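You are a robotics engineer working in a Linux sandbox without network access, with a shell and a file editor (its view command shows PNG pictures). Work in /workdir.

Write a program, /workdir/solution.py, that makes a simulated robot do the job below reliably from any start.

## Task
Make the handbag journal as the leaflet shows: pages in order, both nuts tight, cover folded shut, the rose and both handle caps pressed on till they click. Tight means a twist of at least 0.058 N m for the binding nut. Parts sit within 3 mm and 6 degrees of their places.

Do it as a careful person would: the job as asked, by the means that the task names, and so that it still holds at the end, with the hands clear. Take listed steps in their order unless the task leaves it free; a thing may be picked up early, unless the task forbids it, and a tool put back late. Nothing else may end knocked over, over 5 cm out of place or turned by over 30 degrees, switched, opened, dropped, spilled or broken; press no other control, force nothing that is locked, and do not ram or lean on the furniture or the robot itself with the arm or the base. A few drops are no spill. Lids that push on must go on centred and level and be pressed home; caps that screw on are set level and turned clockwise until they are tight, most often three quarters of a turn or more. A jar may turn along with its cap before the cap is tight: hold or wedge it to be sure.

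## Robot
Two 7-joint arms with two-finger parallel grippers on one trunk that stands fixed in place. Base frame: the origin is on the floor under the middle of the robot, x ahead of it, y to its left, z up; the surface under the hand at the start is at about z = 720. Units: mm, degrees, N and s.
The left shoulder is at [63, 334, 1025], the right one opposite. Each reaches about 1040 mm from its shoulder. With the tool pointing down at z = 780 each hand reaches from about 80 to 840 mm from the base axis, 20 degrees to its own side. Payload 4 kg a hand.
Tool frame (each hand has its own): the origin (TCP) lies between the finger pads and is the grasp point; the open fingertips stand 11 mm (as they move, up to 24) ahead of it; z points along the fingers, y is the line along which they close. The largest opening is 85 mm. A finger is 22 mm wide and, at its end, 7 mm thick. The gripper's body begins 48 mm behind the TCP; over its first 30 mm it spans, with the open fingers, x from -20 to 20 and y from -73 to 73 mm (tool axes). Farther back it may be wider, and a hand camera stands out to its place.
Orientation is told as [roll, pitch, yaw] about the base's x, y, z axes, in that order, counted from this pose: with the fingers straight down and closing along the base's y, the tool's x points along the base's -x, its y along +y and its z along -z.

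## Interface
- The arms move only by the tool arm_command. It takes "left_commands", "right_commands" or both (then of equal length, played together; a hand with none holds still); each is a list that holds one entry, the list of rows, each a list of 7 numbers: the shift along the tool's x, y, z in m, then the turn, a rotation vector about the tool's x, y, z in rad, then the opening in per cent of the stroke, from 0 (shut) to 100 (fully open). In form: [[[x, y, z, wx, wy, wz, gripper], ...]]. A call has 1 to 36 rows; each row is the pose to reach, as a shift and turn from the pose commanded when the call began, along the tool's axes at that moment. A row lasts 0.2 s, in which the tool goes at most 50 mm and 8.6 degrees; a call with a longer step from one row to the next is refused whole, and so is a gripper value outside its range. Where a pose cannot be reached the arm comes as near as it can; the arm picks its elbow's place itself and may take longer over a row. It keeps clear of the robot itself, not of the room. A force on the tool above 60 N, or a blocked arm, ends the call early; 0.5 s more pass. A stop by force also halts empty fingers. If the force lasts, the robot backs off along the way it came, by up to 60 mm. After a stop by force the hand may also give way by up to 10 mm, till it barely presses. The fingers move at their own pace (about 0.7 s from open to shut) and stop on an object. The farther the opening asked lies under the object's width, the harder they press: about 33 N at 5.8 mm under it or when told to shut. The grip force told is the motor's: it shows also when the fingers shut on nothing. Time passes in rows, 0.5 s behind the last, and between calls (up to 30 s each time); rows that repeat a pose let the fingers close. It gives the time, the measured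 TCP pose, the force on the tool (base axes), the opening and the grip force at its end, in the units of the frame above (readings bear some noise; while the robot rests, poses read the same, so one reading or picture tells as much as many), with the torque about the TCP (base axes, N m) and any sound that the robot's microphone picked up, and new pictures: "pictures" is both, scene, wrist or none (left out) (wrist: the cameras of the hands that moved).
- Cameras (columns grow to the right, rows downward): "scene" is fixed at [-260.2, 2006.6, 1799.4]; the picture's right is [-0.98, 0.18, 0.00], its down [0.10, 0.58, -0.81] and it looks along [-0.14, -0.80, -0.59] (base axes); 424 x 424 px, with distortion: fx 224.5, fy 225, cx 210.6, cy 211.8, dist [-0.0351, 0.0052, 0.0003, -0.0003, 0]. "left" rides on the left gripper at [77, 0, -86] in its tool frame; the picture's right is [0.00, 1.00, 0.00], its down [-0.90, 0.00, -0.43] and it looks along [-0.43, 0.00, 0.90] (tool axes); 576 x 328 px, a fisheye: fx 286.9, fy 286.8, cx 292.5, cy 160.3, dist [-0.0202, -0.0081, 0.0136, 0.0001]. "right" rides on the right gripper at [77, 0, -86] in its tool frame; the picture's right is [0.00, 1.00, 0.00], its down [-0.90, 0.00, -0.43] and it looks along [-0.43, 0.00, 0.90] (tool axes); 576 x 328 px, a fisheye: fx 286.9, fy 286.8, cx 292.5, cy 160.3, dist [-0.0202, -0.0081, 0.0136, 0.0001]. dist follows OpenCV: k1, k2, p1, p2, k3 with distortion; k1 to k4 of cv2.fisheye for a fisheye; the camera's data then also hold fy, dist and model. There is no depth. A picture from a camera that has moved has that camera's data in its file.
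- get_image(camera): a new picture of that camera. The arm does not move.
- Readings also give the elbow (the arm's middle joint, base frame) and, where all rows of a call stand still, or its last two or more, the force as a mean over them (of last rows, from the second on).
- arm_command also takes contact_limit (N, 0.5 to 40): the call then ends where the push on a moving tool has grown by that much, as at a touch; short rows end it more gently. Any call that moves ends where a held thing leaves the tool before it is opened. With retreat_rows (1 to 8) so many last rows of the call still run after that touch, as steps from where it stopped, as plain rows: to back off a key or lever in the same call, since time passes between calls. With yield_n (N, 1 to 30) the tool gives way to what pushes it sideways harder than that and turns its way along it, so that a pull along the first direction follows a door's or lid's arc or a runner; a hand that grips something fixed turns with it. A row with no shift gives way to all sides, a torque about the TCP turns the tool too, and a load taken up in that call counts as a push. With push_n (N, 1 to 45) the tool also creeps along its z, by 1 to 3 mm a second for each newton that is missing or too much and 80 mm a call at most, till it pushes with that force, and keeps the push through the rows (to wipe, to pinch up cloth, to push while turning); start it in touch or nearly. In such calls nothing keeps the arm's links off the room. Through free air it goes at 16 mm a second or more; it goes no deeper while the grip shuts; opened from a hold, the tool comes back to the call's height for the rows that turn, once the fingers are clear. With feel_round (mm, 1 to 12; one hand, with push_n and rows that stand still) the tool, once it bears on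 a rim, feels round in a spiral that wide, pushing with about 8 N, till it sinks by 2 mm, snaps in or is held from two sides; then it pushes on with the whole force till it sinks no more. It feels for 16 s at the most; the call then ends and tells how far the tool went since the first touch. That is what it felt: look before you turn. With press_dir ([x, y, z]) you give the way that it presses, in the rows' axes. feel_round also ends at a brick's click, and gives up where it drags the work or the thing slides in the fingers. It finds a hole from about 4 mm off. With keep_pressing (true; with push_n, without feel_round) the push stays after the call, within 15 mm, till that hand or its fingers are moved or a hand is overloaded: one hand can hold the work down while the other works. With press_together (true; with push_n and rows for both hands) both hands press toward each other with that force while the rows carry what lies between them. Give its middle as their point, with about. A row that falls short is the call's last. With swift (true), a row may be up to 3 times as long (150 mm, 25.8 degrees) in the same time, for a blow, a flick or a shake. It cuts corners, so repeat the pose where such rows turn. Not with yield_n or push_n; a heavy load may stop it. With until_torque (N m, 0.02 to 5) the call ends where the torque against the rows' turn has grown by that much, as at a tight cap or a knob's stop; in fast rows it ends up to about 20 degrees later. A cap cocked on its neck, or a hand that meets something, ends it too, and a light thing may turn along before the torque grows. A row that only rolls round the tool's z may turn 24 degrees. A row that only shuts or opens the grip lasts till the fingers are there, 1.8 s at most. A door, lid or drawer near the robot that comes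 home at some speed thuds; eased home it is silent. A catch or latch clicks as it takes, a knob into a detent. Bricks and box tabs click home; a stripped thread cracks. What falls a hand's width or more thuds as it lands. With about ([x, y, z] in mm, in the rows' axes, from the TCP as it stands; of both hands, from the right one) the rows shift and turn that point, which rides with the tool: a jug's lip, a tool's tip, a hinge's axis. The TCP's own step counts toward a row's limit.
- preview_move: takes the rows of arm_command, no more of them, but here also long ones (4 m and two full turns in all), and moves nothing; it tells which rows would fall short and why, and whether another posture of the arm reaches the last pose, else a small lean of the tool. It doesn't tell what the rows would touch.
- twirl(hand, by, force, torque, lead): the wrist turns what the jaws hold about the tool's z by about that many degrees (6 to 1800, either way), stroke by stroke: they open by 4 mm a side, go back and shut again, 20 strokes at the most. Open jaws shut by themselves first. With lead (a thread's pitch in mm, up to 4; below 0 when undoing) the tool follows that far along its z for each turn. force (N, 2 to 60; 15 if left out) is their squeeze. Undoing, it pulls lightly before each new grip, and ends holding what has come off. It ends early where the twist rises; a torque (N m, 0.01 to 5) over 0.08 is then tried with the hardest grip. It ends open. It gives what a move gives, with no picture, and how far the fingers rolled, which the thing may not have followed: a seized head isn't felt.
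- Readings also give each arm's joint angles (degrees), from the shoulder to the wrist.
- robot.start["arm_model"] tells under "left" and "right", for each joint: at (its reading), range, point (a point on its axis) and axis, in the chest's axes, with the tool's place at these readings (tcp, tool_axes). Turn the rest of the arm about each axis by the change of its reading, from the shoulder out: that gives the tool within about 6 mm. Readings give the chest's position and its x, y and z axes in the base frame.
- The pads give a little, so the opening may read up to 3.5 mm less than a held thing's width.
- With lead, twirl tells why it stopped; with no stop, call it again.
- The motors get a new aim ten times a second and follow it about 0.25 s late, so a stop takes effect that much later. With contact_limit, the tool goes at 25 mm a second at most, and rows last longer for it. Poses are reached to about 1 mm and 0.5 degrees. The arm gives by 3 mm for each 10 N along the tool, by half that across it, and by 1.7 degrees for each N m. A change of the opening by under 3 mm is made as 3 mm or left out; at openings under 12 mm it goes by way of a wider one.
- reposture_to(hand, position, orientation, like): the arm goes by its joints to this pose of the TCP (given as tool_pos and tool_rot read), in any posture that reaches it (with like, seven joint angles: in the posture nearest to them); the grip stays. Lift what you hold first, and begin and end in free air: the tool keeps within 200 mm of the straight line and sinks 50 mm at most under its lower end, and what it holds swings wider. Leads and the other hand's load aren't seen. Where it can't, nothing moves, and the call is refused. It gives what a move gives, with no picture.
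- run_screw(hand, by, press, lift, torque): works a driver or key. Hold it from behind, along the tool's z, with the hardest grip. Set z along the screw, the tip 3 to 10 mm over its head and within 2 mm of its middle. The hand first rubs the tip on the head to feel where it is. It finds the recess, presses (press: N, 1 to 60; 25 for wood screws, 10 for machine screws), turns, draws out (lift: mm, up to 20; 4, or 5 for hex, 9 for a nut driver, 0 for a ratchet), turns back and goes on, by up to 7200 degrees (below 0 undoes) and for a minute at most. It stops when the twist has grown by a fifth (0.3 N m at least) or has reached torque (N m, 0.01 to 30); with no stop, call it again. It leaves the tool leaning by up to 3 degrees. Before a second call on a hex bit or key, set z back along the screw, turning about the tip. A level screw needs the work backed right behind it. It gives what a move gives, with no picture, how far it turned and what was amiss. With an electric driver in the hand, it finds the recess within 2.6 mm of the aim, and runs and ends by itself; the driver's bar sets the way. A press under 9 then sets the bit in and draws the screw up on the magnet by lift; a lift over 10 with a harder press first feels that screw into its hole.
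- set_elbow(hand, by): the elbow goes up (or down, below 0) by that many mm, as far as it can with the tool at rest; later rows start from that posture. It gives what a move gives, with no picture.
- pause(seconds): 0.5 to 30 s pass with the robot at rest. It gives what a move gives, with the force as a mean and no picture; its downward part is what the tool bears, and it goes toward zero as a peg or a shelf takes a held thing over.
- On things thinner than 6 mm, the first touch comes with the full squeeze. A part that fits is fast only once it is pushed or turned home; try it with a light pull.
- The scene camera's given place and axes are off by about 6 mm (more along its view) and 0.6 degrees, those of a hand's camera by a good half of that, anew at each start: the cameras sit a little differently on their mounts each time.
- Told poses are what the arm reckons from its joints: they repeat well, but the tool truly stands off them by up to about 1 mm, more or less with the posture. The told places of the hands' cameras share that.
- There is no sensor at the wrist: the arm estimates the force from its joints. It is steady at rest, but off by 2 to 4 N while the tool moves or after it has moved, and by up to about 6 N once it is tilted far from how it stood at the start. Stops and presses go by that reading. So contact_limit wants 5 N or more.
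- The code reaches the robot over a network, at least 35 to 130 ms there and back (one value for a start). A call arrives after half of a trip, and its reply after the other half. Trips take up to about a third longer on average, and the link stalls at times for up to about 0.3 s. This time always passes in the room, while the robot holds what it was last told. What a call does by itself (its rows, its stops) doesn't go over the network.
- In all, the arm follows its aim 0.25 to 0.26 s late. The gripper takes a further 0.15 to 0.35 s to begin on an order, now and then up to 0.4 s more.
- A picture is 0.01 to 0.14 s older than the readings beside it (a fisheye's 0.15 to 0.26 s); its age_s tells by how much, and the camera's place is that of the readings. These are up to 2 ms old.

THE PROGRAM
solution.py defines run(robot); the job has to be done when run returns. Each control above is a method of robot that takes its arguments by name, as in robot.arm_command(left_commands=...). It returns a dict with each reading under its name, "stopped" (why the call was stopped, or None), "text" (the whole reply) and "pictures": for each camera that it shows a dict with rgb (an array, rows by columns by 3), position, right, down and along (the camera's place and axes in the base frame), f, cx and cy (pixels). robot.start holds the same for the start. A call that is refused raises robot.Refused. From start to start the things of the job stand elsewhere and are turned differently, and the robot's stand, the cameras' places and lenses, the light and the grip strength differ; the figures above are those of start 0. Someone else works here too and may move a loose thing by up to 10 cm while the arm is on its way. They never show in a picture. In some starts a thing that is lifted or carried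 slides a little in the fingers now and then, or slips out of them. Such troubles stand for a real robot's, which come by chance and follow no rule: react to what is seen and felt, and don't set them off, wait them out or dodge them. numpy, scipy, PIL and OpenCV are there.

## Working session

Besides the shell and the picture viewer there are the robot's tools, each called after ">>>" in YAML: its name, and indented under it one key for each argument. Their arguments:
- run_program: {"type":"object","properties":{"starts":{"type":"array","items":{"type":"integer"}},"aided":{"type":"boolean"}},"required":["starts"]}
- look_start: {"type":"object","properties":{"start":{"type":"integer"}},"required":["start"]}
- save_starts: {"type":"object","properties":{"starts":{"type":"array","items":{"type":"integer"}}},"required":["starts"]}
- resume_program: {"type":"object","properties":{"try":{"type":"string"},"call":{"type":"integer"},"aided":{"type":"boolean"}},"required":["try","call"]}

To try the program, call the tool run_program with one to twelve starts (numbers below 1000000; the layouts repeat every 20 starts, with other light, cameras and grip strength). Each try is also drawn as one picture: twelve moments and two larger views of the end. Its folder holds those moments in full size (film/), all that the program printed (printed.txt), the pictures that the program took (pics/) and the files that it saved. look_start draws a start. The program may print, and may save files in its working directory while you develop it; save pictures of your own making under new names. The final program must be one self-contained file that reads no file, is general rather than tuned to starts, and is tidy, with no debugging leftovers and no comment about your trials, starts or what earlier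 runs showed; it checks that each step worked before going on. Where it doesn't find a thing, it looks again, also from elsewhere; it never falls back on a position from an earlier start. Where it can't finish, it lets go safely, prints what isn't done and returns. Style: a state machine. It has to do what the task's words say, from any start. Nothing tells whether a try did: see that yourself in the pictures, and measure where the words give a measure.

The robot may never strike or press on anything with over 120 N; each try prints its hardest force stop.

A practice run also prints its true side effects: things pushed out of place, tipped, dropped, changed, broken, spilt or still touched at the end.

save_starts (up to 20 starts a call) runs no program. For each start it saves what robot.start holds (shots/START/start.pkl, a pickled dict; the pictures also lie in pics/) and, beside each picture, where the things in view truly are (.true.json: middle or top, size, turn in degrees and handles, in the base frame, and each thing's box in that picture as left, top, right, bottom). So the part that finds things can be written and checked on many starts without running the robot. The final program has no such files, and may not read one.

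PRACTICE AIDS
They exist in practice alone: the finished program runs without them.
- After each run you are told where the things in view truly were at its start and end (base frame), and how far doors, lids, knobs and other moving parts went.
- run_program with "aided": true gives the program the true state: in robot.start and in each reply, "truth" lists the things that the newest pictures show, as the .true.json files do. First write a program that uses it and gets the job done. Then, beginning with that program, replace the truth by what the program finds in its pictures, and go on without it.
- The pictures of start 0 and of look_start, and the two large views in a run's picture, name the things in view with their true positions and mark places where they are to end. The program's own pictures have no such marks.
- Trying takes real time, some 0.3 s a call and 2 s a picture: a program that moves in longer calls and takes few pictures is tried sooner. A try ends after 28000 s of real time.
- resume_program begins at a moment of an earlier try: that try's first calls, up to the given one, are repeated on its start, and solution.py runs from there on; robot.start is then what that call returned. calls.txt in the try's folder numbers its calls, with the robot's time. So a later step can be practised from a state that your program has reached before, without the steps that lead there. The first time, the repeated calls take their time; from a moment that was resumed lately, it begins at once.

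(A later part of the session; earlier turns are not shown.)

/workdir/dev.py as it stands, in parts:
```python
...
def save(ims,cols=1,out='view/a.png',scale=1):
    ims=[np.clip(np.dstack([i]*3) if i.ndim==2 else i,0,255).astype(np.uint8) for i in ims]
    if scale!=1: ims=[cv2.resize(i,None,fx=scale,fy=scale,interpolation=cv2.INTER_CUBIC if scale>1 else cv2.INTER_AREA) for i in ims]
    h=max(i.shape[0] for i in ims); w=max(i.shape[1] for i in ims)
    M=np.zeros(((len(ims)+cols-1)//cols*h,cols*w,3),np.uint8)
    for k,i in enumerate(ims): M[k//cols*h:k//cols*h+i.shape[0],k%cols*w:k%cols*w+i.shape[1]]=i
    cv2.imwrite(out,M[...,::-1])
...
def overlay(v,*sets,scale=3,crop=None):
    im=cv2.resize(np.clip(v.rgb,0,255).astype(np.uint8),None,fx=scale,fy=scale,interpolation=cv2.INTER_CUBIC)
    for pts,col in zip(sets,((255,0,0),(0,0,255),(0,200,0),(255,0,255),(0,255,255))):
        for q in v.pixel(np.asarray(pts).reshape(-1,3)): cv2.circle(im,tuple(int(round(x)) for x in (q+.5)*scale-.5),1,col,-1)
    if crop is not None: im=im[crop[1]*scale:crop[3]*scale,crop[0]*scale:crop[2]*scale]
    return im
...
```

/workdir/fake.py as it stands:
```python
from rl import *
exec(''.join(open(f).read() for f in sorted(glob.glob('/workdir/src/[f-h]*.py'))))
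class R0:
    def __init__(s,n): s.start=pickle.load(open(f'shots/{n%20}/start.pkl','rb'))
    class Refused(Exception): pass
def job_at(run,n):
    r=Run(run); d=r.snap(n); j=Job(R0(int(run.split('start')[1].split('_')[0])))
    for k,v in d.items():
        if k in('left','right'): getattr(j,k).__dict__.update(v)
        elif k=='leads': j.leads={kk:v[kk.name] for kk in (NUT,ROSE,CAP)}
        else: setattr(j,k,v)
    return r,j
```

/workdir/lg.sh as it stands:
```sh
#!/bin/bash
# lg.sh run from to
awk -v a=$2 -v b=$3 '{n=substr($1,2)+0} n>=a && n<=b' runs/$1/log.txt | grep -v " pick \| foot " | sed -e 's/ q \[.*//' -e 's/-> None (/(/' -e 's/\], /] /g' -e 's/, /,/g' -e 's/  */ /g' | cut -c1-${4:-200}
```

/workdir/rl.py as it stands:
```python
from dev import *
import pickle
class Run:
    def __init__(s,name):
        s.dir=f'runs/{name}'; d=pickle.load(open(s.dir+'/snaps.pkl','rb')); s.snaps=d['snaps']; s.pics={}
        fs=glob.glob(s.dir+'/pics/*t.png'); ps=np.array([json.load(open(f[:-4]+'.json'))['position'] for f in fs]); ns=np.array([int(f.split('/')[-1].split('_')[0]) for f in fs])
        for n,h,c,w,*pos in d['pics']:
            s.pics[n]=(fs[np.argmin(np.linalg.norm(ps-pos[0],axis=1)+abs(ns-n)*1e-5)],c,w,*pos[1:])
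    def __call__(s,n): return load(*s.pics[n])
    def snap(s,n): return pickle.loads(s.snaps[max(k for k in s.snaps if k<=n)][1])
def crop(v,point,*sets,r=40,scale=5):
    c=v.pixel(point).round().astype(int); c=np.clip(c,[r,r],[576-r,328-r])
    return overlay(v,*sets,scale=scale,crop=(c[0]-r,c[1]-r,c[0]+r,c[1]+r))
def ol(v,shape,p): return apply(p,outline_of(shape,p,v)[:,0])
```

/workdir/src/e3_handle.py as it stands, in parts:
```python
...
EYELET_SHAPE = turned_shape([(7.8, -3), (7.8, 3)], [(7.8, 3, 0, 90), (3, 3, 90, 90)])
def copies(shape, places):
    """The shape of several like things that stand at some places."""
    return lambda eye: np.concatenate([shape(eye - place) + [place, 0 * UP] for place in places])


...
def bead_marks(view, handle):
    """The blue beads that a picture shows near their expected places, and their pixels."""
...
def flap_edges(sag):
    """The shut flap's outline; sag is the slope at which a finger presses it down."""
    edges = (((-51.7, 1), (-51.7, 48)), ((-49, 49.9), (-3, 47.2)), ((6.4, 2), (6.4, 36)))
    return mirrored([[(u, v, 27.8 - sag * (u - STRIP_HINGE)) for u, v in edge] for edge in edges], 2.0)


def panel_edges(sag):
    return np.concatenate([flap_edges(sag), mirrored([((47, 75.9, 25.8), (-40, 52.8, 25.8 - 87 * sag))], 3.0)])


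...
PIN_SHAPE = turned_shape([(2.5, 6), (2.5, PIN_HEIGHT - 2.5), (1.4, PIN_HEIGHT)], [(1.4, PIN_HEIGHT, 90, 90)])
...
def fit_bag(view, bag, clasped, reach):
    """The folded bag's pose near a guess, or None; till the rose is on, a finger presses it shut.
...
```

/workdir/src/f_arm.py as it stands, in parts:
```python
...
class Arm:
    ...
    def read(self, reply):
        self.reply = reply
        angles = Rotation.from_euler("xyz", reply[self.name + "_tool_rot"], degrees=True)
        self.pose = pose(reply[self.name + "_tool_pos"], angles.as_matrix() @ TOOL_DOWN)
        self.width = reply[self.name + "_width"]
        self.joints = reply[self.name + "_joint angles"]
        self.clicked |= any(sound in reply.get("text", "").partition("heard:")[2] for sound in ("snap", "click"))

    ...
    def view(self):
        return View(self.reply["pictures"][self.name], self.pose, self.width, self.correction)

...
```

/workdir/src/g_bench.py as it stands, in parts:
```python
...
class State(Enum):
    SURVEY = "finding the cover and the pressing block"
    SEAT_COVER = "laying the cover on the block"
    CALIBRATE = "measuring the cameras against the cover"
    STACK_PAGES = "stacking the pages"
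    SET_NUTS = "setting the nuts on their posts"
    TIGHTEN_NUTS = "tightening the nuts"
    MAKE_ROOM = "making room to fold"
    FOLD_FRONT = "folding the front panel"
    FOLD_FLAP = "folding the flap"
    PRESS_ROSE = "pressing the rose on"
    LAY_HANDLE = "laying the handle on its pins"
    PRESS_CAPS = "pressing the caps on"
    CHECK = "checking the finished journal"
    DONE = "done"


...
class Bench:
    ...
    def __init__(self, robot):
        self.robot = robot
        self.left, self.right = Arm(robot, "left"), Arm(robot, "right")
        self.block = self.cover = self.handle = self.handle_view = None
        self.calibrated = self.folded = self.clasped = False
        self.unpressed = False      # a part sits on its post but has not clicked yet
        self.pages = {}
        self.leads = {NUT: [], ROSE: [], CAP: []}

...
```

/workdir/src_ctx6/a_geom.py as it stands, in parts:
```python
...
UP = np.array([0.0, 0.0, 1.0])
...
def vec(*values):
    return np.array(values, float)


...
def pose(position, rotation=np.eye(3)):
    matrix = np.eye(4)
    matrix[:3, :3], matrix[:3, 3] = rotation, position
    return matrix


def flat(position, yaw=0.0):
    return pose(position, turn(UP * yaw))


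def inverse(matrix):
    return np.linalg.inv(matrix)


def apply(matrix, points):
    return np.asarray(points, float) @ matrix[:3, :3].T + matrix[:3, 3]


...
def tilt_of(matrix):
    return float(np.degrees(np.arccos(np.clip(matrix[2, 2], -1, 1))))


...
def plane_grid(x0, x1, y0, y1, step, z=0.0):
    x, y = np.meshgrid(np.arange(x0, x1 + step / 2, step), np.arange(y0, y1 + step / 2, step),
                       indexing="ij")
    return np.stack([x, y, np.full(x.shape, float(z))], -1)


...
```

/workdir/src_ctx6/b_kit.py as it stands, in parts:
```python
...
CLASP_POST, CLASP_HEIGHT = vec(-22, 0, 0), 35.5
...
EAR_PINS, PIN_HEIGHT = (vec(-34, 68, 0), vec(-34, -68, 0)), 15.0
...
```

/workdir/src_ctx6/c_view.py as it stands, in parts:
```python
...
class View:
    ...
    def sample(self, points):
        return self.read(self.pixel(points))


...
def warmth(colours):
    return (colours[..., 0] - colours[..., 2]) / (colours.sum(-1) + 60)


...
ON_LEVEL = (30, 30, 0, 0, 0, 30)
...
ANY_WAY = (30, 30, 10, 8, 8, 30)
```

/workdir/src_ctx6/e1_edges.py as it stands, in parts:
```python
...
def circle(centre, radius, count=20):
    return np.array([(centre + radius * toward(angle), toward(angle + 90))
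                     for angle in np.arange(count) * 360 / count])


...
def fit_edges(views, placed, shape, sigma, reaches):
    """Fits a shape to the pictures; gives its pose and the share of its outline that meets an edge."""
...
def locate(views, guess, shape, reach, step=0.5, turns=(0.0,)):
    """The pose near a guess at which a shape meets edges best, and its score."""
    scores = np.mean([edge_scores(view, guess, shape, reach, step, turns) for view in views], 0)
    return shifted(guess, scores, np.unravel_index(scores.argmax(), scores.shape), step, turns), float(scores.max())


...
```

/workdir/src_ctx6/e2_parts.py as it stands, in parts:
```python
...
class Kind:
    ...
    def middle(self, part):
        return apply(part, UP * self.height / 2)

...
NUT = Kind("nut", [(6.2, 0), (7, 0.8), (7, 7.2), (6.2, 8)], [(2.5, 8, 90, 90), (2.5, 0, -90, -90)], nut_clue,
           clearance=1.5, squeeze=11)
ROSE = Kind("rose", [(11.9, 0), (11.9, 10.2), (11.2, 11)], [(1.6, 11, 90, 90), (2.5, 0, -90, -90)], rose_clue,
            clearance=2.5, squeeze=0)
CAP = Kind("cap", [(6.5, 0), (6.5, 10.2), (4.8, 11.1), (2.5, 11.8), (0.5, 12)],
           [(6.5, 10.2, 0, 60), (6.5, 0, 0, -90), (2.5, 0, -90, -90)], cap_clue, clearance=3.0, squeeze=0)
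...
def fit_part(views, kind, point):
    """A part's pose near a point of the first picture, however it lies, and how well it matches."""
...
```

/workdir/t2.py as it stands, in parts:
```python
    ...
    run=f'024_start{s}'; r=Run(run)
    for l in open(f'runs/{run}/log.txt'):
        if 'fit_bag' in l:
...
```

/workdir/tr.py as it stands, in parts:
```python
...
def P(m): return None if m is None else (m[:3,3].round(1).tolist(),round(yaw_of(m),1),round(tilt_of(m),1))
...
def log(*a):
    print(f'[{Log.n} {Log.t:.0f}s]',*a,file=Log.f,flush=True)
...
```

View /workdir/view/a.png

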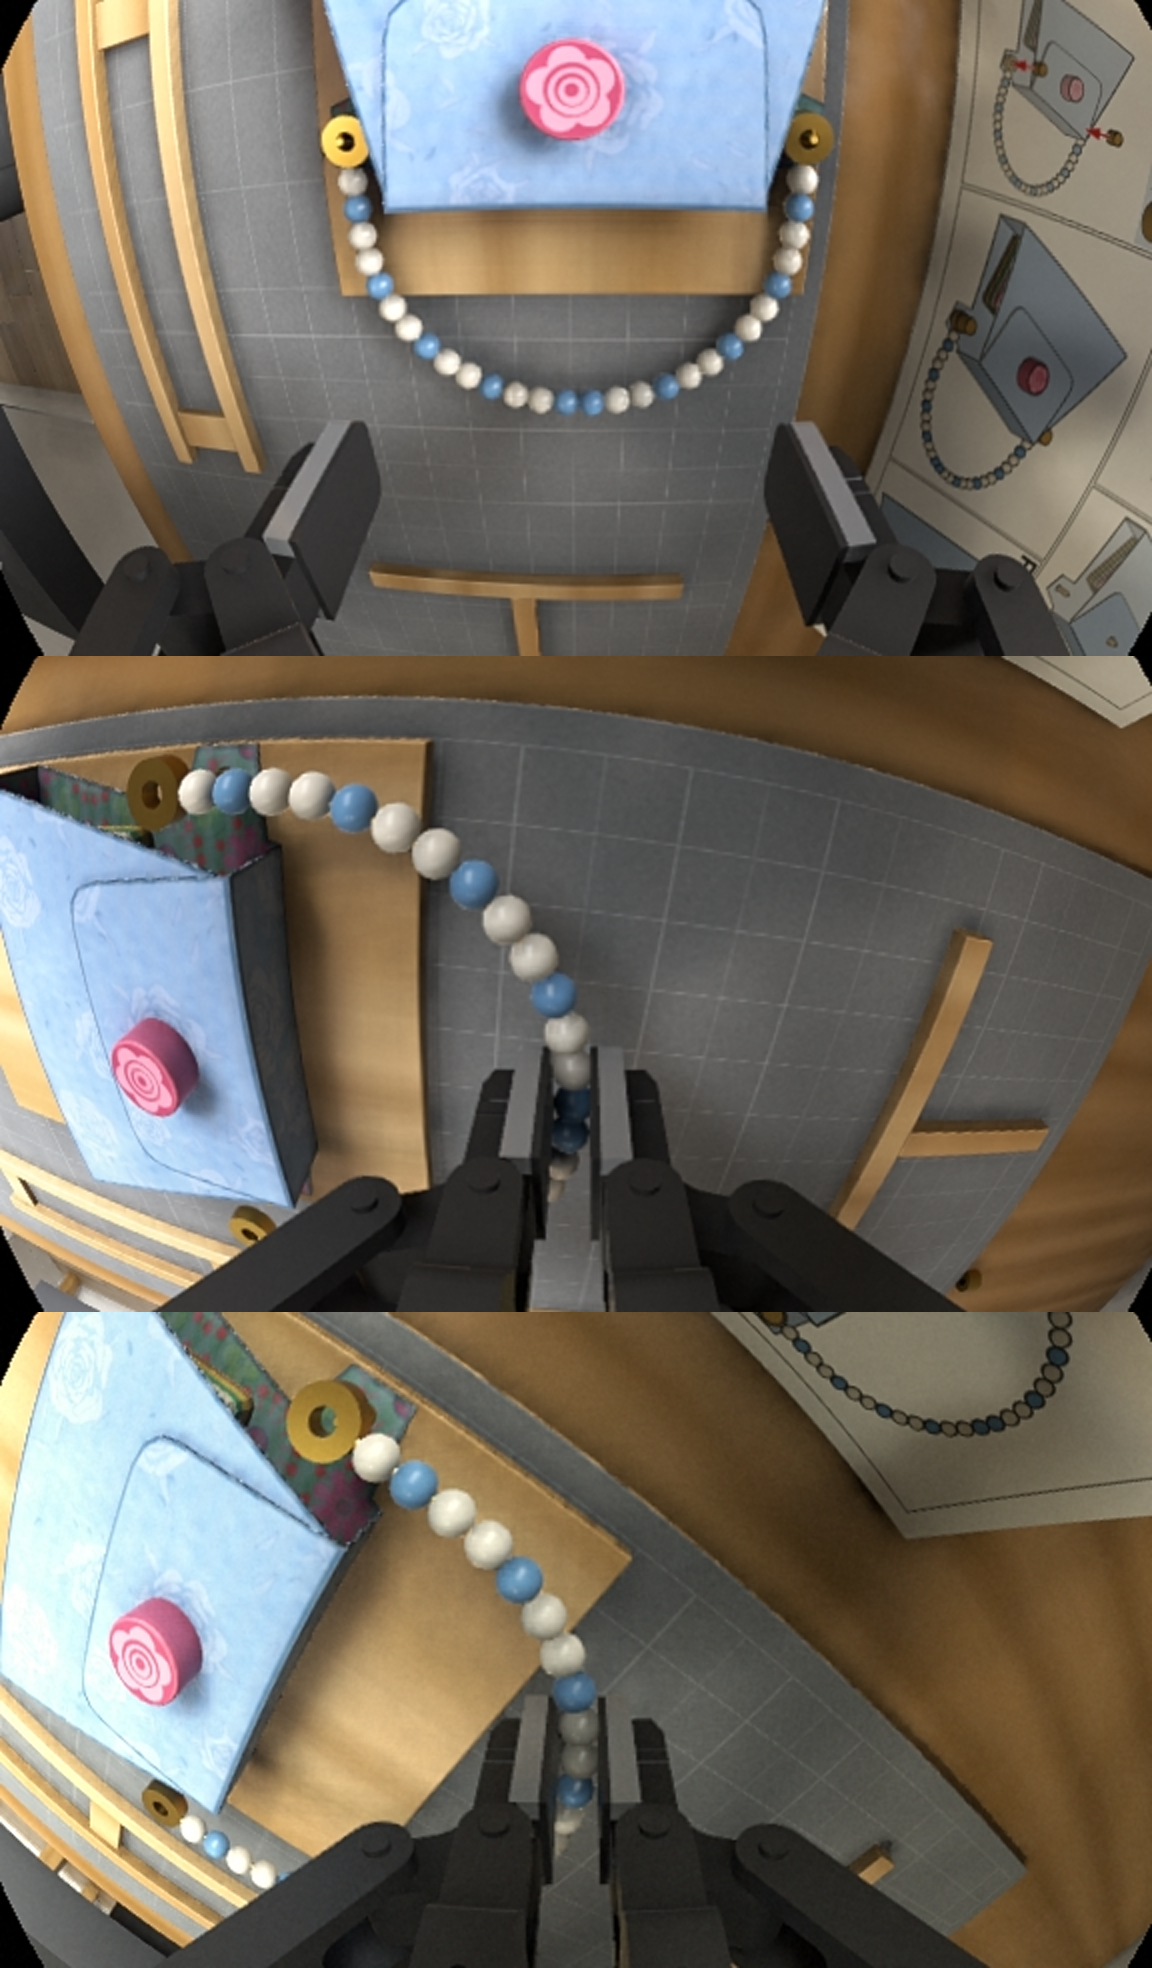

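```bash
cd /workdir && cat > t6.py <<'E'
from fake import *
import re
for s in (0,14,18,2,13,16,5):
    run=f'025_start{s}'; r=Run(run); out=[]; last=None
    for n,(name,_) in sorted(r.snaps.items()):
        d=r.snap(n)
        if name!=last and d['calibrated']: out.append(name[:8]+str((inverse(d['block']@flat((-17,0,0)))@d['cover'])[:2,3].round(0).astype(int).tolist()).replace(' ',''))
        last=name
    print(s,*out[2:])
    k=0
    for l in open(f'runs/{run}/log.txt'):
        m=re.search(r"fit_handle \['V(\d+)'\] \(\[(.*?)\], (.*?), (.*?)\) -> (.*)",l)
        if m and k<9:
            n=int(m[1]); v=r(n); st=r.snaps[max(q for q in r.snaps if q<=n)][0]
            if st not in('LAY_HANDLE','PRESS_CAPS'): continue
            k+=1
            g=flat(vec(*eval(m[2])),float(m[3]))
            nb=len(bead_marks(v,g)[0]); held=v.width<20
            sig=(5,5,2,4,4,3) if held else ANY_WAY
            h,met=fit_edges([v],g,handle_shape,sig,(2,1.5,1,.8)); sc=locate([v],h,handle_shape,0.5)[1]
            print('    ',n,'held' if held else '','beads',nb,'met %.2f sc %.2f'%(met,sc),(inverse(g)@h)[:3,3].round(1),m[5][:4])
E
python3 t6.py
```

```text
0 MAKE_ROO[8,0] FOLD_FRO[8,0] FOLD_FLA[8,0] PRESS_RO[8,0] LAY_HAND[11,-5] PRESS_CA[9,-5] CHECK[10,-8]
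     264  beads 1 met 0.48 sc 0.08 [-0.4 -0.7 -0.7] None
     265  beads 8 met 0.86 sc 0.49 [-1.  -1.3  1. ] ([63
     273 held beads 2 met 0.85 sc 0.39 [-1.1 -1.6  0.1] None
     281  beads 1 met 0.54 sc 0.06 [-0.4 -0.8 -1.2] None
     282  beads 8 met 0.91 sc 0.53 [-0.7 -1.8  0.6] ([63
     290 held beads 4 met 0.92 sc 0.32 [-0.2  2.2 -0.3] ([59
     296  beads 8 met 0.86 sc 0.53 [-0.1  0.2  1.6] ([60
14 MAKE_ROO[1,-1] FOLD_FRO[1,-1] FOLD_FLA[1,-1] PRESS_RO[1,-1] LAY_HAND[4,-4] PRESS_CA[3,-7] CHECK[4,-10]
     248  beads 1 met 0.46 sc 0.03 [-0.  -1.2 -0.1] None
     249  beads 8 met 0.90 sc 0.56 [-0.2  0.8 -3.3] ([53
     257 held beads 4 met 0.91 sc 0.30 [-1.8 -0.4 -0.7] ([59
     263  beads 8 met 0.84 sc 0.51 [0.5 0.4 0.9] ([59
18 MAKE_ROO[-9,0] FOLD_FRO[-9,0] FOLD_FLA[-9,0] PRESS_RO[-9,0] LAY_HAND[-8,-6]
     238  beads 1 met 0.47 sc 0.06 [-0.9 -0.9 -2.8] None
     239  beads 7 met 0.91 sc 0.44 [-0.5  2.2 -4.4] ([70
     247 held beads 4 met 0.88 sc 0.27 [ 0.1 -0.2 -1.1] ([65
     253  beads 8 met 0.88 sc 0.53 [-0.3  0.3  5.3] ([65
     254  beads 7 met 0.91 sc 0.49 [-1.2  0.4  6.3] ([65
     262 held beads 4 met 0.90 sc 0.31 [-0.2  0.5 -1.1] ([65
     268  beads 8 met 0.45 sc 0.16 [ 0.2 -0.6 -1.6] ([65
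     269  beads 7 met 0.90 sc 0.51 [-1.8 -2.  11.2] ([65
     278 held beads 4 met 0.87 sc 0.30 [-0.6  0.2 -0.5] ([65
2 MAKE_ROO[3,7] FOLD_FRO[3,7] FOLD_FLA[3,6] PRESS_RO[3,6] LAY_HAND[2,2] PRESS_CA[1,3] CHECK[-1,0]
     231  beads 0 met 0.47 sc 0.07 [ 0.1  0.2 -1.4] None
     232  beads 8 met 0.83 sc 0.47 [-0.2  0.2 -2.3] ([58
     240 held beads 4 met 0.90 sc 0.30 [-1.2  1.  -1.7] ([54
     246  beads 8 met 0.78 sc 0.50 [ 0.  -0.   1.7] ([54
13 SET_NUTS[1,0] TIGHTEN_[2,0] MAKE_ROO[3,-1] FOLD_FRO[3,-1] FOLD_FLA[4,-1] PRESS_RO[4,-1] LAY_HAND[3,-3] PRESS_CA[4,-4] CHECK[7,-4]
     350  beads 1 met 0.37 sc 0.04 [ 0.4 -1.8 -0.1] None
     351  beads 8 met 0.97 sc 0.51 [ 0.5  1.6 -4.9] ([48
     359 held beads 4 met 0.90 sc 0.28 [-1.8  0.6 -1.1] ([50
     365  beads 8 met 0.87 sc 0.48 [-0.   0.7  1. ] ([50
16 SET_NUTS[0,-1] TIGHTEN_[-2,0] MAKE_ROO[-1,0] FOLD_FRO[-1,0] FOLD_FLA[-1,0] PRESS_RO[-1,0] LAY_HAND[0,-5] PRESS_CA[0,-5] CHECK[1,-7]
     464  beads 0 met 0.34 sc 0.04 [-0.7  0.2 -1. ] None
     465  beads 7 met 0.81 sc 0.41 [ -0.2  -0.7 -10.4] ([70
     473 held beads 4 met 0.84 sc 0.28 [-1.1  1.  -2.6] ([60
     479  beads 8 met 0.81 sc 0.50 [ 0.5 -0.   2.5] ([60
5 SET_NUTS[-1,1] TIGHTEN_[-1,1] MAKE_ROO[1,1] FOLD_FRO[1,1] FOLD_FLA[1,1] PRESS_RO[1,1] LAY_HAND[2,-2] PRESS_CA[1,-3] CHECK[2,-6]
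     341  beads 0 met 0.67 sc 0.03 [-0.1 -0.3 -1.1] None
     342  beads 8 met 0.83 sc 0.51 [-0.6  0.8 -0.7] ([55
     350 held beads 4 met 0.87 sc 0.29 [-1.1 -1.3 -0.3] ([60
     356  beads 8 met 0.86 sc 0.47 [-0.5  0.3  0.8] ([59
```

```bash
cd /workdir && for s in 16 2 0 5; do grep -B7 "XX.*\(nut\|cap\)" runs/025_start$s/log.txt | grep -v "leads\|pick" | sed -e 's/ q \[.*//' -e 's/-> None (/(/' -e 's/, /,/g' -e 's/  */ /g'| cut -c1-170 | head -17; echo; done
```

```text
[156 313s] locate ['V156'] ([516.7,-87.8,727.7],0.0,0.0) -> [([516.2,-87.8,727.7],0.0,0.0),0.36]
[159 319s] locate ['V159'] ([516.7,-87.8,727.7],-150.0,0.0) -> [([515.7,-88.1,727.7],-150.0,0.0),0.32]
[159 319s] fit_edges ['V159','V153','V156'] -> [([515.8,-88.1,727.2],-150.0,0.0),0.49]
[161 322s] left touch ([515.8,-88.1,763.0],30.0,180.0) ([515.8,-88.1,753.0],30.0,180.0) -> False ([515.7,-87.7,753.0],30.0,180.0) w 29.9 F [0.9,-1.3,1.0]
[162 324s] left grip 11 ([515.8,-87.8,753.1],30.0,180.0) w 12.8 F [0.9,-1.4,1.0]
[164 328s] fit_held V164 nut ([634.9,82.3,793.0],-119.4,0.3) -> None
[164 328s] XX Trouble the nut has slid in the fingers
--
[200 390s] locate ['V197'] ([517.8,-87.7,728.1],0.0,0.0) -> [([517.8,-87.7,728.1],0.0,0.0),0.4]
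[200 390s] locate ['V200'] ([517.8,-87.7,728.1],0.0,0.0) -> [([517.3,-87.7,728.1],0.0,0.0),0.41]
[203 395s] locate ['V203'] ([517.8,-87.7,728.1],-150.0,0.0) -> [([516.3,-87.9,728.1],-150.0,0.0),0.31]
[205 398s] left touch ([516.3,-87.9,763.9],30.0,180.0) ([516.3,-87.9,753.9],30.0,180.0) -> False ([516.0,-88.3,754.5],29.8,179.9) w 30.4 F [-0.4,-1.8,0.1]
[206 399s] left grip 11 ([516.0,-88.3,754.4],29.8,179.9) w 12.8 F [-0.4,-1.9,0.2]
[208 404s] fit_held V208 nut ([634.7,81.2,792.7],-119.3,0.1) -> None
[208 404s] XX Trouble the nut has slid in the fingers
--
[536 1154s] right push 3 ([538.4,6.2,766.2],17.9,179.2) w 12.8 F [1.7,0.1,3.5]

[283 555s] locate ['V283'] ([406.5,-325.9,725.4],0.0,0.0) -> [([406.5,-325.9,725.4],0.0,0.0),0.51]
[286 560s] locate ['V286'] ([406.5,-325.9,725.4],-135.0,0.0) -> [([406.5,-326.4,725.4],-135.0,0.0),0.4]
[286 560s] fit_edges ['V286','V280','V283'] -> [([406.5,-326.0,725.5],-135.0,0.0),0.93]
[288 563s] right touch ([403.6,-328.8,766.8],45.0,180.0) ([403.6,-328.8,752.8],45.0,180.0) -> False ([403.5,-328.5,752.7],45.2,179.9) w 28.8 F [0.5,-1.2,0.7]
[289 565s] right grip 0 ([403.5,-328.5,752.8],45.2,179.9) w 12.8 F [0.5,-0.7,1.0]
[291 569s] fit_held V291 cap ([474.0,-140.8,784.6],-164.4,0.2) -> ([476.1,-139.9,784.6],-164.4,0.2)
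[291 569s] XX Trouble the cap has slid in the fingers
--
[327 632s] right push 38 ([473.7,-140.8,775.4],15.4,179.0) w 0.0 F [-4.2,-5.4,36.7]
[328 633s] right push 3 ([473.2,-140.8,777.1],15.5,179.6) w 0.0 F [3.0,0.9,3.6]
[329 634s] == PRESS_CAPS real 1354
[329 634s] == CHECK real 1354
[332 639s] fit_bag V332 ([545.0,-107.7,734.6],89.4,0.0) -> ([545.6,-107.5,734.6],91.9,0.0)
[332 639s] height_on_post V332 cap -> 5.5
[332 639s] height_on_post V332 cap -> None
[332 639s] XX Trouble a cap is not on its pin

[296 558s] fit_handle ['V296'] ([602.2,16.3,738.2],92.6,0.0) -> ([602.0,16.2,739.8],92.4,1.2)
[296 558s] == PRESS_CAPS real 1305
[302 569s] fit_part ['V299','V302'] cap [438.75,-237.99,732.0] -> [([440.1,-237.1,725.7],0.0,0.0),0.51]
[302 569s] locate ['V299'] ([440.1,-237.1,725.7],0.0,0.0) -> [([440.1,-237.1,725.7],0.0,0.0),0.51]
[302 569s] locate ['V302'] ([440.1,-237.1,725.7],0.0,0.0) -> [([440.6,-237.1,725.7],0.0,0.0),0.56]
[305 576s] locate ['V305'] ([440.1,-237.1,725.7],-135.0,0.0) -> [([443.1,-234.6,725.7],-135.0,0.0),0.07]
[305 576s] XX Trouble the cap is not where it was

[377 837s] right grip 18.8 ([671.1,27.3,768.0],167.1,180.0) w 18.8 F [1.4,-1.3,4.9]
[383 844s] right touch ([671.3,27.4,785.1],166.9,180.0) ([671.3,27.4,771.1],166.9,180.0) -> True ([671.8,27.7,778.3],166.6,180.0) w 0.0 F [2.0,-1.4,0.8]
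[384 847s] right push 22 ([672.7,29.0,776.6],166.5,179.5) w 0.0 F [-2.5,-4.5,22.4]
[385 850s] right push 30 ([673.0,30.0,776.2],166.5,179.3) w 0.0 F [-3.6,-4.4,29.3]
[386 852s] right push 38 ([674.3,30.4,775.9],166.5,179.1) w 0.0 F [-6.4,-5.7,37.4]
[387 855s] right push 45 ([675.1,31.3,775.7],166.5,178.8) w 0.0 F [-7.2,-6.3,45.0]
[388 856s] right push 3 ([673.9,29.4,778.0],166.6,179.4) w 0.0 F [4.8,1.9,5.2]
[389 858s] XX Trouble the cap did not click
--
[429 934s] right push 30 ([529.1,23.3,776.1],17.1,179.6) w 0.0 F [-7.2,-7.1,30.7]
[430 935s] right push 3 ([528.4,23.0,777.2],17.1,180.0) w 0.0 F [2.1,0.3,4.1]
[431 936s] == PRESS_CAPS real 2353
[431 936s] == CHECK real 2353
[434 941s] fit_bag V434 ([601.7,60.1,735.0],90.1,0.0) -> ([601.8,61.1,735.0],88.9,0.0)
[434 941s] height_on_post V434 cap -> 6.5
[434 941s] height_on_post V434 cap -> None
[434 941s] XX Trouble a cap is not on its pin
```

```bash
cd /workdir && for s in 5 13 16 14; do awk '/== PRESS_ROSE/,/== CHECK/' runs/025_start$s/log.txt | grep "push\|foot\|heard\|== PRESS\|w 0.0" | grep -v "push 3 " | sed -e 's/^\[[0-9]* [0-9]*s\] *//' -e 's/.*heard.*/SNAP/' -e 's/.*foot.*-> /f/' -e 's/== PRESS_\(....\).*/\n\1/' -e 's/.*push \([0-9]*\) -> None (\[\([-0-9.]*\), \([-0-9.]*\), \([0-9.]*\)\].*/\1N:\4/' -e 's/.*touch.*-> [A-Za-z]* (\[[-0-9.]*, [-0-9.]*, \([0-9.]*\)\].*/top:\1/' | uniq | tr '\n' ' ' | sed -e 's/ CAPS/\n   CAPS/g'; echo; done; ./lg.sh 025_start16 126 156 170 | grep "leads\|fit_part"
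```

```text
 ROSE f29.43 12N:791.1 SNAP 19N:790.0 
   CAPS f7.74 12N:769.5 19N:768.1 25N:767.7 top:778.3 22N:776.6 30N:776.2 38N:775.9 45N:775.7 
   CAPS top:778.5 22N:776.9 SNAP 30N:776.4 
   CAPS f7.85 12N:770.3 19N:767.9 25N:767.7 top:778.4 22N:777.3 SNAP 30N:776.1 
   CAPS 
 ROSE f29.58 12N:790.6 19N:790.5 SNAP 25N:789.4 
   CAPS f6.91 12N:769.4 19N:768.7 25N:768.0 top:778.7 22N:777.9 SNAP 30N:776.7 
   CAPS f14.62 9N:769.8 f7.11 12N:769.7 19N:768.1 25N:767.8 top:778.6 22N:777.7 SNAP 30N:776.9 
   CAPS 
 ROSE f29.78 12N:790.6 SNAP 19N:789.7 
   CAPS f7.65 12N:768.3 19N:766.4 25N:766.3 top:776.7 22N:775.9 SNAP 30N:774.9 
   CAPS f8.09 12N:768.3 SNAP 19N:766.1 
   CAPS 
 ROSE f29.56 12N:790.3 19N:790.1 25N:786.1 top:799.9 22N:798.9 SNAP 30N:797.8 
   CAPS f10.71 12N:768.7 19N:768.2 25N:767.8 top:779.0 22N:777.7 SNAP 30N:777.0 
   CAPS f7.0 12N:769.0 19N:768.0 25N:767.6 top:778.8 22N:777.1 30N:776.7 SNAP 38N:776.1 
   CAPS 
[128 253s] leads nut V128 [(0.51,325,300),(0.48,349,349),(0.28,443,256),(0.23,445,221),(0.21,256,248),(0.17,447,170)]
[129 255s] leads nut V129 [(0.51,325,300),(0.48,349,349),(0.28,443,256),(0.23,445,221),(0.21,256,248),(0.17,447,170)]
[130 258s] leads nut V130 [(0.51,325,300),(0.49,350,349),(0.44,359,333),(0.31,298,28),(0.29,528,17),(0.28,443,256)]
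[131 260s] leads nut V131 [(0.51,325,300),(0.49,350,349),(0.44,359,333),(0.31,298,28),(0.29,528,17),(0.28,443,256)]
[132 263s] leads nut V132 [(0.58,391,-268),(0.51,325,300),(0.49,350,349),(0.44,425,39),(0.44,359,333),(0.37,442,40)]
[133 265s] leads nut V133 [(0.6,522,-92),(0.58,391,-268),(0.51,325,300),(0.49,350,349),(0.44,425,39),(0.44,359,333)]
[135 269s] leads nut V135 [(0.58,391,-268),(0.54,532,-59),(0.51,325,300),(0.49,350,349),(0.44,425,39),(0.44,359,333)]
[141 280s] fit_part ['V138','V141'] nut [391.91,-270.7,732.0] -> [([385.7,-270.1,727.7] -2.4,20.9),0.38]
[147 298s] fit_part ['V138','V141','V144','V147'] nut [391.91,-270.7,732.0] -> [([384.4,-270.1,727.2] 0.0,0.0),0.29]
[150 304s] leads nut V150 [(0.56,517,-81),(0.51,325,300),(0.49,350,349),(0.44,425,39),(0.44,359,333),(0.42,622,-253)]
[156 313s] fit_part ['V153','V156'] nut [517.36,-80.8,732.0] -> [([516.7,-87.8,727.7] 0.0,0.0),0.35]
```

```bash
cd /workdir && cat > t7.py <<'E'
from fake import *
import re
K={'nut':NUT,'cap':CAP,'rose':ROSE}
def tint(view,kind,part):
    pts=kind.middle(part)+plane_grid(-4,4,-4,4,1)@view.frame[:3,:3].T
    c=view.sample(pts)[0].mean((0,1)); return c
for run in sorted(glob.glob('runs/02[45]_*')):
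    run=run[5:]; r=Run(run); seen=set()
    for l in open(f'runs/{run}/log.txt'):
        m=re.search(r"fit_part \[(.*?)\] (\w+) (\[.*?\]) -> \[\((\[.*?\]), (.*?), (.*?)\), (.*?)\]",l)
        if not m or m[2]=='rose' or float(m[7])<0.26: continue
        ns=[int(x) for x in re.findall(r'\d+',m[1])]; vs=[r(n) for n in ns]; k=K[m[2]]; p=eval(m[4])
        key=(m[2],round(p[0]/6),round(p[1]/6),len(ns))
        if key in seen: continue
        seen.add(key)
        part,sc=fit_part(vs,k,vec(*eval(m[3]))); _,riv=fit_part(vs,CAP if k is NUT else NUT,vec(*eval(m[3])))
        c=np.mean([tint(v,k,part) for v in vs],0)
        print(run[1:].replace('_start','/'),m[2],len(ns),np.round(p).astype(int),'tilt %.0f sc %.2f rival %.2f'%(tilt_of(part),sc,riv),'gold %.2f'%((c[1]-c[2])/(c[1]+c[2]+30)),'warm %.2f'%warmth(c))
E
python3 t7.py
```

```text
24/11 nut 2 [478 222 726] tilt 0 sc 0.51 rival 0.42 gold 0.02 warm 0.03
24/11 nut 2 [592 230 726] tilt 0 sc 0.55 rival 0.54 gold 0.02 warm 0.02
24/13 nut 2 [282 381 726] tilt 0 sc 0.63 rival 0.64 gold 0.01 warm 0.01
24/13 nut 2 [505 471 726] tilt 0 sc 0.53 rival 0.48 gold 0.01 warm 0.00
24/16 nut 2 [591 284 726] tilt 0 sc 0.47 rival 0.49 gold 0.02 warm 0.02
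24/16 nut 2 [353 351 724] tilt 37 sc 0.48 rival 0.29 gold 0.02 warm 0.02
24/16 nut 4 [353 351 724] tilt 38 sc 0.43 rival 0.24 gold 0.02 warm 0.02
24/16 nut 2 [379 356 726] tilt 0 sc 0.48 rival 0.47 gold 0.02 warm 0.02
24/18 nut 2 [611 369 726] tilt 0 sc 0.52 rival 0.44 gold 0.00 warm 0.01
24/18 nut 2 [645 304 726] tilt 0 sc 0.56 rival 0.41 gold 0.00 warm 0.01
24/18 nut 2 [695 314 726] tilt 0 sc 0.57 rival 0.46 gold 0.01 warm 0.01
24/6 cap 2 [ 294 -292  726] tilt 0 sc 0.55 rival 0.37 gold 0.29 warm 0.24
24/6 cap 2 [ 263 -363  720] tilt 0 sc 0.40 rival 0.29 gold 0.32 warm 0.26
25/0 cap 2 [ 440 -237  726] tilt 0 sc 0.51 rival 0.34 gold 0.35 warm 0.27
25/0 cap 2 [ 469 -170  726] tilt 0 sc 0.52 rival 0.35 gold 0.34 warm 0.26
25/0 cap 2 [ 384 -251  726] tilt 0 sc 0.53 rival 0.38 gold 0.34 warm 0.25
25/13 nut 2 [282 381 725] tilt 0 sc 0.62 rival 0.54 gold 0.01 warm 0.01
25/13 nut 2 [504 471 721] tilt 0 sc 0.26 rival 0.25 gold -0.00 warm -0.01
25/13 nut 2 [508 408 725] tilt 0 sc 0.60 rival 0.47 gold 0.01 warm 0.00
25/13 cap 2 [ 289 -234  726] tilt 0 sc 0.55 rival 0.47 gold 0.32 warm 0.25
25/13 cap 2 [ 321 -278  726] tilt 0 sc 0.41 rival 0.30 gold 0.34 warm 0.27
25/14 cap 2 [ 463 -166  725] tilt 0 sc 0.54 rival 0.35 gold 0.30 warm 0.23
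25/14 cap 2 [ 431 -200  725] tilt 0 sc 0.59 rival 0.38 gold 0.28 warm 0.21
25/16 nut 2 [591 284 726] tilt 0 sc 0.49 rival 0.50 gold 0.02 warm 0.02
25/16 nut 2 [ 386 -270  728] tilt 21 sc 0.38 rival 0.49 gold 0.33 warm 0.26
25/16 nut 4 [ 384 -270  727] tilt 0 sc 0.29 rival 0.51 gold 0.32 warm 0.25
25/16 nut 2 [517 -88 728] tilt 0 sc 0.35 rival 0.56 gold 0.31 warm 0.24
25/16 nut 2 [353 351 724] tilt 40 sc 0.47 rival 0.28 gold 0.03 warm 0.03
25/16 nut 4 [353 351 724] tilt 40 sc 0.43 rival 0.33 gold 0.02 warm 0.02
25/16 nut 2 [387 324 726] tilt 0 sc 0.45 rival 0.45 gold 0.02 warm 0.02
25/16 cap 2 [519 -88 725] tilt 0 sc 0.52 rival 0.45 gold 0.30 warm 0.24
25/16 cap 2 [ 385 -270  725] tilt 0 sc 0.48 rival 0.33 gold 0.32 warm 0.25
25/2 cap 2 [ 336 -423  726] tilt 0 sc 0.51 rival 0.45 gold 0.33 warm 0.27
25/2 cap 2 [ 406 -326  725] tilt 0 sc 0.49 rival 0.36 gold 0.32 warm 0.27
25/5 nut 2 [451 314 726] tilt 0 sc 0.51 rival 0.47 gold 0.02 warm 0.01
25/5 nut 2 [603 394 725] tilt 0 sc 0.53 rival 0.48 gold 0.02 warm 0.01
25/5 cap 2 [ 370 -259  726] tilt 0 sc 0.55 rival 0.30 gold 0.36 warm 0.28
25/5 cap 2 [ 570 -144  726] tilt 0 sc 0.50 rival 0.35 gold 0.36 warm 0.27
```

```bash
cd /workdir && cat > t8.py <<'E'
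from fake import *
ims=[]
for s in (2,13,5,0,14,16):
    run=f'025_start{s}'; r=Run(run); n=max(r.pics); _,j=job_at(run,n); v=r(n); c0=j.right.bias@j.cover
    c=fit_bag(v,c0,True,12)
    out=[]
    for pin in EAR_PINS:
        for cc in (c0,c):
            b,sc=locate([v],cc@pose(pin+UP*6),CAP.shape,4); out.append((round(sc,2),(inverse(cc)@b)[:2,3].round(1)-pin[:2]))
    print(s,P(inverse(c0)@c),out)
    if len(ims)<4: ims.append(overlay(v,ol(v,copies(CAP.shape,[p+UP*6 for p in EAR_PINS]),c),apply(c,panel_edges(0)[:,0]),scale=2,crop=(88,0,488,200)))
save(ims,2)
E
python3 t8.py
```

```text
2 ([0.19, -0.64, 0.0], 2.45, 0.0) [(0.38, array([-2.5, -2. ])), (0.36, array([0., 1.])), (0.25, array([ 4. , -2.5])), (0.28, array([ 0.5, -0.5]))]
13 ([-0.42, 1.77, 0.0], 1.55, 0.0) [(0.37, array([-1.9,  1.6])), (0.33, array([0.5, 0.5])), (0.25, array([2.6, 1.4])), (0.25, array([1. , 0.4]))]
5 ([0.98, -0.02, 0.0], -1.14, 0.0) [(0.37, array([1. , 0.5])), (0.39, array([-1.5,  0. ])), (0.3, array([1., 0.])), (0.29, array([ 2. , -0.5]))]
0 ([0.58, -1.12, 0.0], 0.85, 0.0) [(0.38, array([-0.1, -1.5])), (0.39, array([0., 0.])), (0.32, array([ 1.4, -1.6])), (0.34, array([0., 0.]))]
14 ([1.52, -2.95, 0.0], 1.92, 0.0) [(0.36, array([-1.1, -4. ])), (0.37, array([0. , 0.5])), (0.38, array([ 3.9, -4.1])), (0.38, array([0., 0.]))]
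16 ([-0.32, -0.47, 0.0], 0.6, 0.0) [(0.35, array([-1. ,  0.1])), (0.35, array([0.1, 1. ])), (0.24, array([ 0.4, -1.5])), (0.23, array([-0.1, -1. ]))]
```

View /workdir/view/a.png

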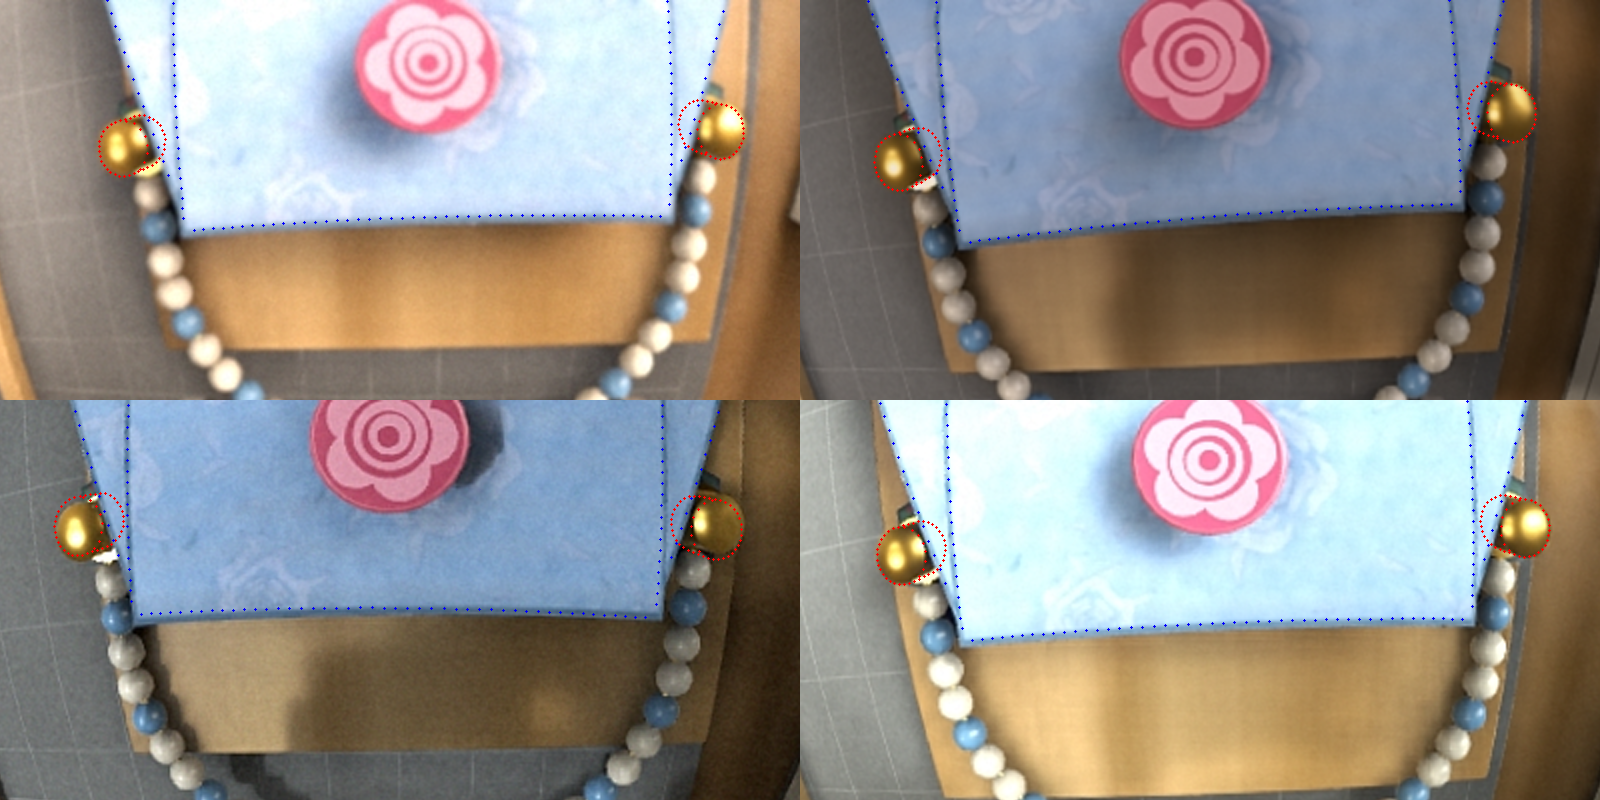

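```bash
cd /workdir && cat > t9.py <<'E'
from fake import *
import re
ims=[]
def post_shape(eye): return np.concatenate([PIN_SHAPE(eye),copies(EYELET_SHAPE,[UP*3])(eye)])
for s in (2,13,5,0,14,16):
    run=f'025_start{s}'; r=Run(run)
    for l in open(f'runs/{run}/log.txt'):
        m=re.search(r"fit_held V(\d+) cap",l)
        if not m: continue
        n=int(m[1]); _,j=job_at(run,n); v=r(n); c0=j.right.bias@j.cover; c=fit_bag(v,c0,True,12)
        pin=EAR_PINS[j.bare_pins[0]]
        out=[]
        for sh in (PIN_SHAPE,post_shape):
            b,sc=locate([v],c@pose(pin),sh,3,.25); b,met=fit_edges([v],b,sh,(2,2,0,0,0,0),(.7,)); out.append(f'{sc:.2f} {met:.2f} {(inverse(c)@b)[:2,3].round(1)-pin[:2]}')
        print(s,n,pin[1],P(inverse(c0)@c),*out)
        ims.append(crop(v,apply(c,pin+UP*8),ol(v,post_shape,c@pose(pin)),r=50,scale=3))
save(ims[:12],4)
E
python3 t9.py
```

```text
2 260 -68.0 ([0.02, -0.08, 0.0], 0.4, 0.0) 0.25 0.73 [-0.4  2.8] 0.22 0.72 [-0.6  0.4]
2 291 68.0 ([-1.32, -3.08, 0.0], -1.01, 0.0) 0.16 0.63 [ 0.2 -2. ] 0.14 0.63 [ 0.1 -0.4]
2 311 68.0 ([-1.62, -2.92, 0.0], -1.03, 0.0) 0.26 0.75 [0.5 0. ] 0.20 0.71 [0.4 0. ]
13 379 -68.0 ([-0.2, 0.11, 0.0], 0.27, 0.0) 0.19 0.58 [-1.2  0. ] 0.16 0.63 [-0.7 -0.1]
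13 416 68.0 ([2.99, -0.76, 0.0], -0.56, 0.0) 0.35 0.73 [-0.3  0.2] 0.34 0.77 [-0.3  0.1]
5 370 -68.0 ([-0.32, -0.33, 0.0], 0.03, 0.0) 0.24 0.95 [1.  2.2] 0.16 0.81 [-0.7  0.4]
5 414 68.0 ([0.3, -3.12, 0.0], -1.82, 0.0) 0.43 0.77 [-1.  -0.9] 0.39 0.76 [-1.1 -0.4]
0 324 -68.0 ([-0.4, 0.2, 0.0], 0.29, 0.0) 0.40 0.87 [-0.8  0.8] 0.35 0.82 [-1.   0.6]
0 357 68.0 ([1.22, -3.29, 0.0], -0.93, 0.0) 0.44 0.93 [-0.7 -0.5] 0.41 0.86 [-0.7 -0.1]Traceback (most recent call last):
  File "/workdir/t9.py", line 14, in <module>
    b,sc=locate([v],c@pose(pin),sh,3,.25); b,met=fit_edges([v],b,sh,(2,2,0,0,0,0),(.7,)); out.append(f'{sc:.2f} {met:.2f} {(inverse(c)@b)[:2,3].round(1)-pin[:2]}')
                    ~^~~~~~~~~~
ValueError: matmul: Input operand 0 does not have enough dimensions (has 0, gufunc core with signature (n?,k),(k,m?)->(n?,m?) requires 1)
```

```bash
cd /workdir && cat > t10.py <<'E'
from fake import *
import re
for s in (2,13,5,0,14,16,18):
    run=f'025_start{s}'; r=Run(run); L=open(f'runs/{run}/log.txt').read()
    n=int(re.findall(r"right push 8.*\n.*locate \['V(\d+)'\]",L)[-1]); _,j=job_at(run,n); v=r(n); c=j.right.bias@j.cover
    out=[]
    for sag in (.03,.06,.09,.12):
        sh=np.concatenate([flap_edges(sag),circle(CLASP_POST+UP*(28.4-29*sag),8.2,60)])
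        b,sc=locate([v],c,lambda e:sh,7,0.5,(-2,0,2)); out.append(f'{sc:.2f}@{(inverse(c)@b)[0,3]:.0f}')
    n=int(re.findall(r"fit_held V(\d+) rose",L)[-1]); _,j=job_at(run,n); v=r(n); c=j.cover; out.append('|')
    for sag in (.03,.06,.09,.12,.15):
        E=panel_edges(sag)
        bag, s0 = locate([v], c, lambda eye: E, 12, .5, np.linspace(-6, 6, 41))
        bag, met = fit_edges([v], bag, lambda eye: E, ON_LEVEL, (3, 1.5, 1.0)); b1=bag
        s1=locate([v],bag,lambda eye: E,0.5)[1]
        bag, s2 = locate([v], bag, ear_shape, 3, 0.25)
        bag, anchored = fit_edges([v], bag, ear_shape, (3, 3, 0, 0, 0, 1), (0.7,))
        out.append(f'{s1:.2f}/{anchored:.2f}@{(inverse(b1)@bag)[0,3]:.1f}')
    print(s,*out)
E
python3 t10.py; grep -h "fit_bag.*None" runs/025*/log.txt | cut -c1-100
```

```text
2 0.23@-2 0.25@-3 0.34@-4 0.41@-3 | 0.31/0.84@0.5 0.33/0.83@1.1 0.37/0.87@-0.1 0.40/0.84@0.3 0.44/0.84@2.6
13 0.22@-4 0.29@-4 0.38@-2 0.39@0 | 0.35/0.83@0.4 0.36/0.84@-0.4 0.41/0.84@-0.1 0.45/0.84@0.8 0.47/0.82@1.3
5 0.19@-1 0.26@-3 0.35@-1 0.37@1 | 0.32/0.81@0.5 0.34/0.77@0.2 0.40/0.81@0.6 0.44/0.84@0.9 0.45/0.85@1.0
0 0.21@-0 0.24@-0 0.27@-2 0.35@-0 | 0.33/0.84@0.6 0.34/0.80@-0.4 0.37/0.87@-0.3 0.42/0.87@0.2 0.47/0.88@0.7
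14 0.25@1 0.27@-1 0.37@-1 0.42@1 | 0.32/0.80@0.5 0.32/0.79@0.9 0.36/0.85@-0.3 0.43/0.87@0.4 0.46/0.84@1.1
16 0.24@-0 0.32@-2 0.39@-0 0.38@1 | 0.32/0.85@0.9 0.35/0.87@1.5 0.38/0.85@1.9 0.44/0.94@0.8 0.46/0.88@1.3
18 0.22@0 0.25@-3 0.32@-5 0.41@-3 | 0.34/0.87@-1.1 0.37/0.84@-0.5 0.39/0.86@-0.0 0.44/0.85@0.4 0.45/0.87@1.1
[277 522s]    fit_bag V277 ([590.5, 131.7, 735.1], 91.1, 0.0) -> None
```

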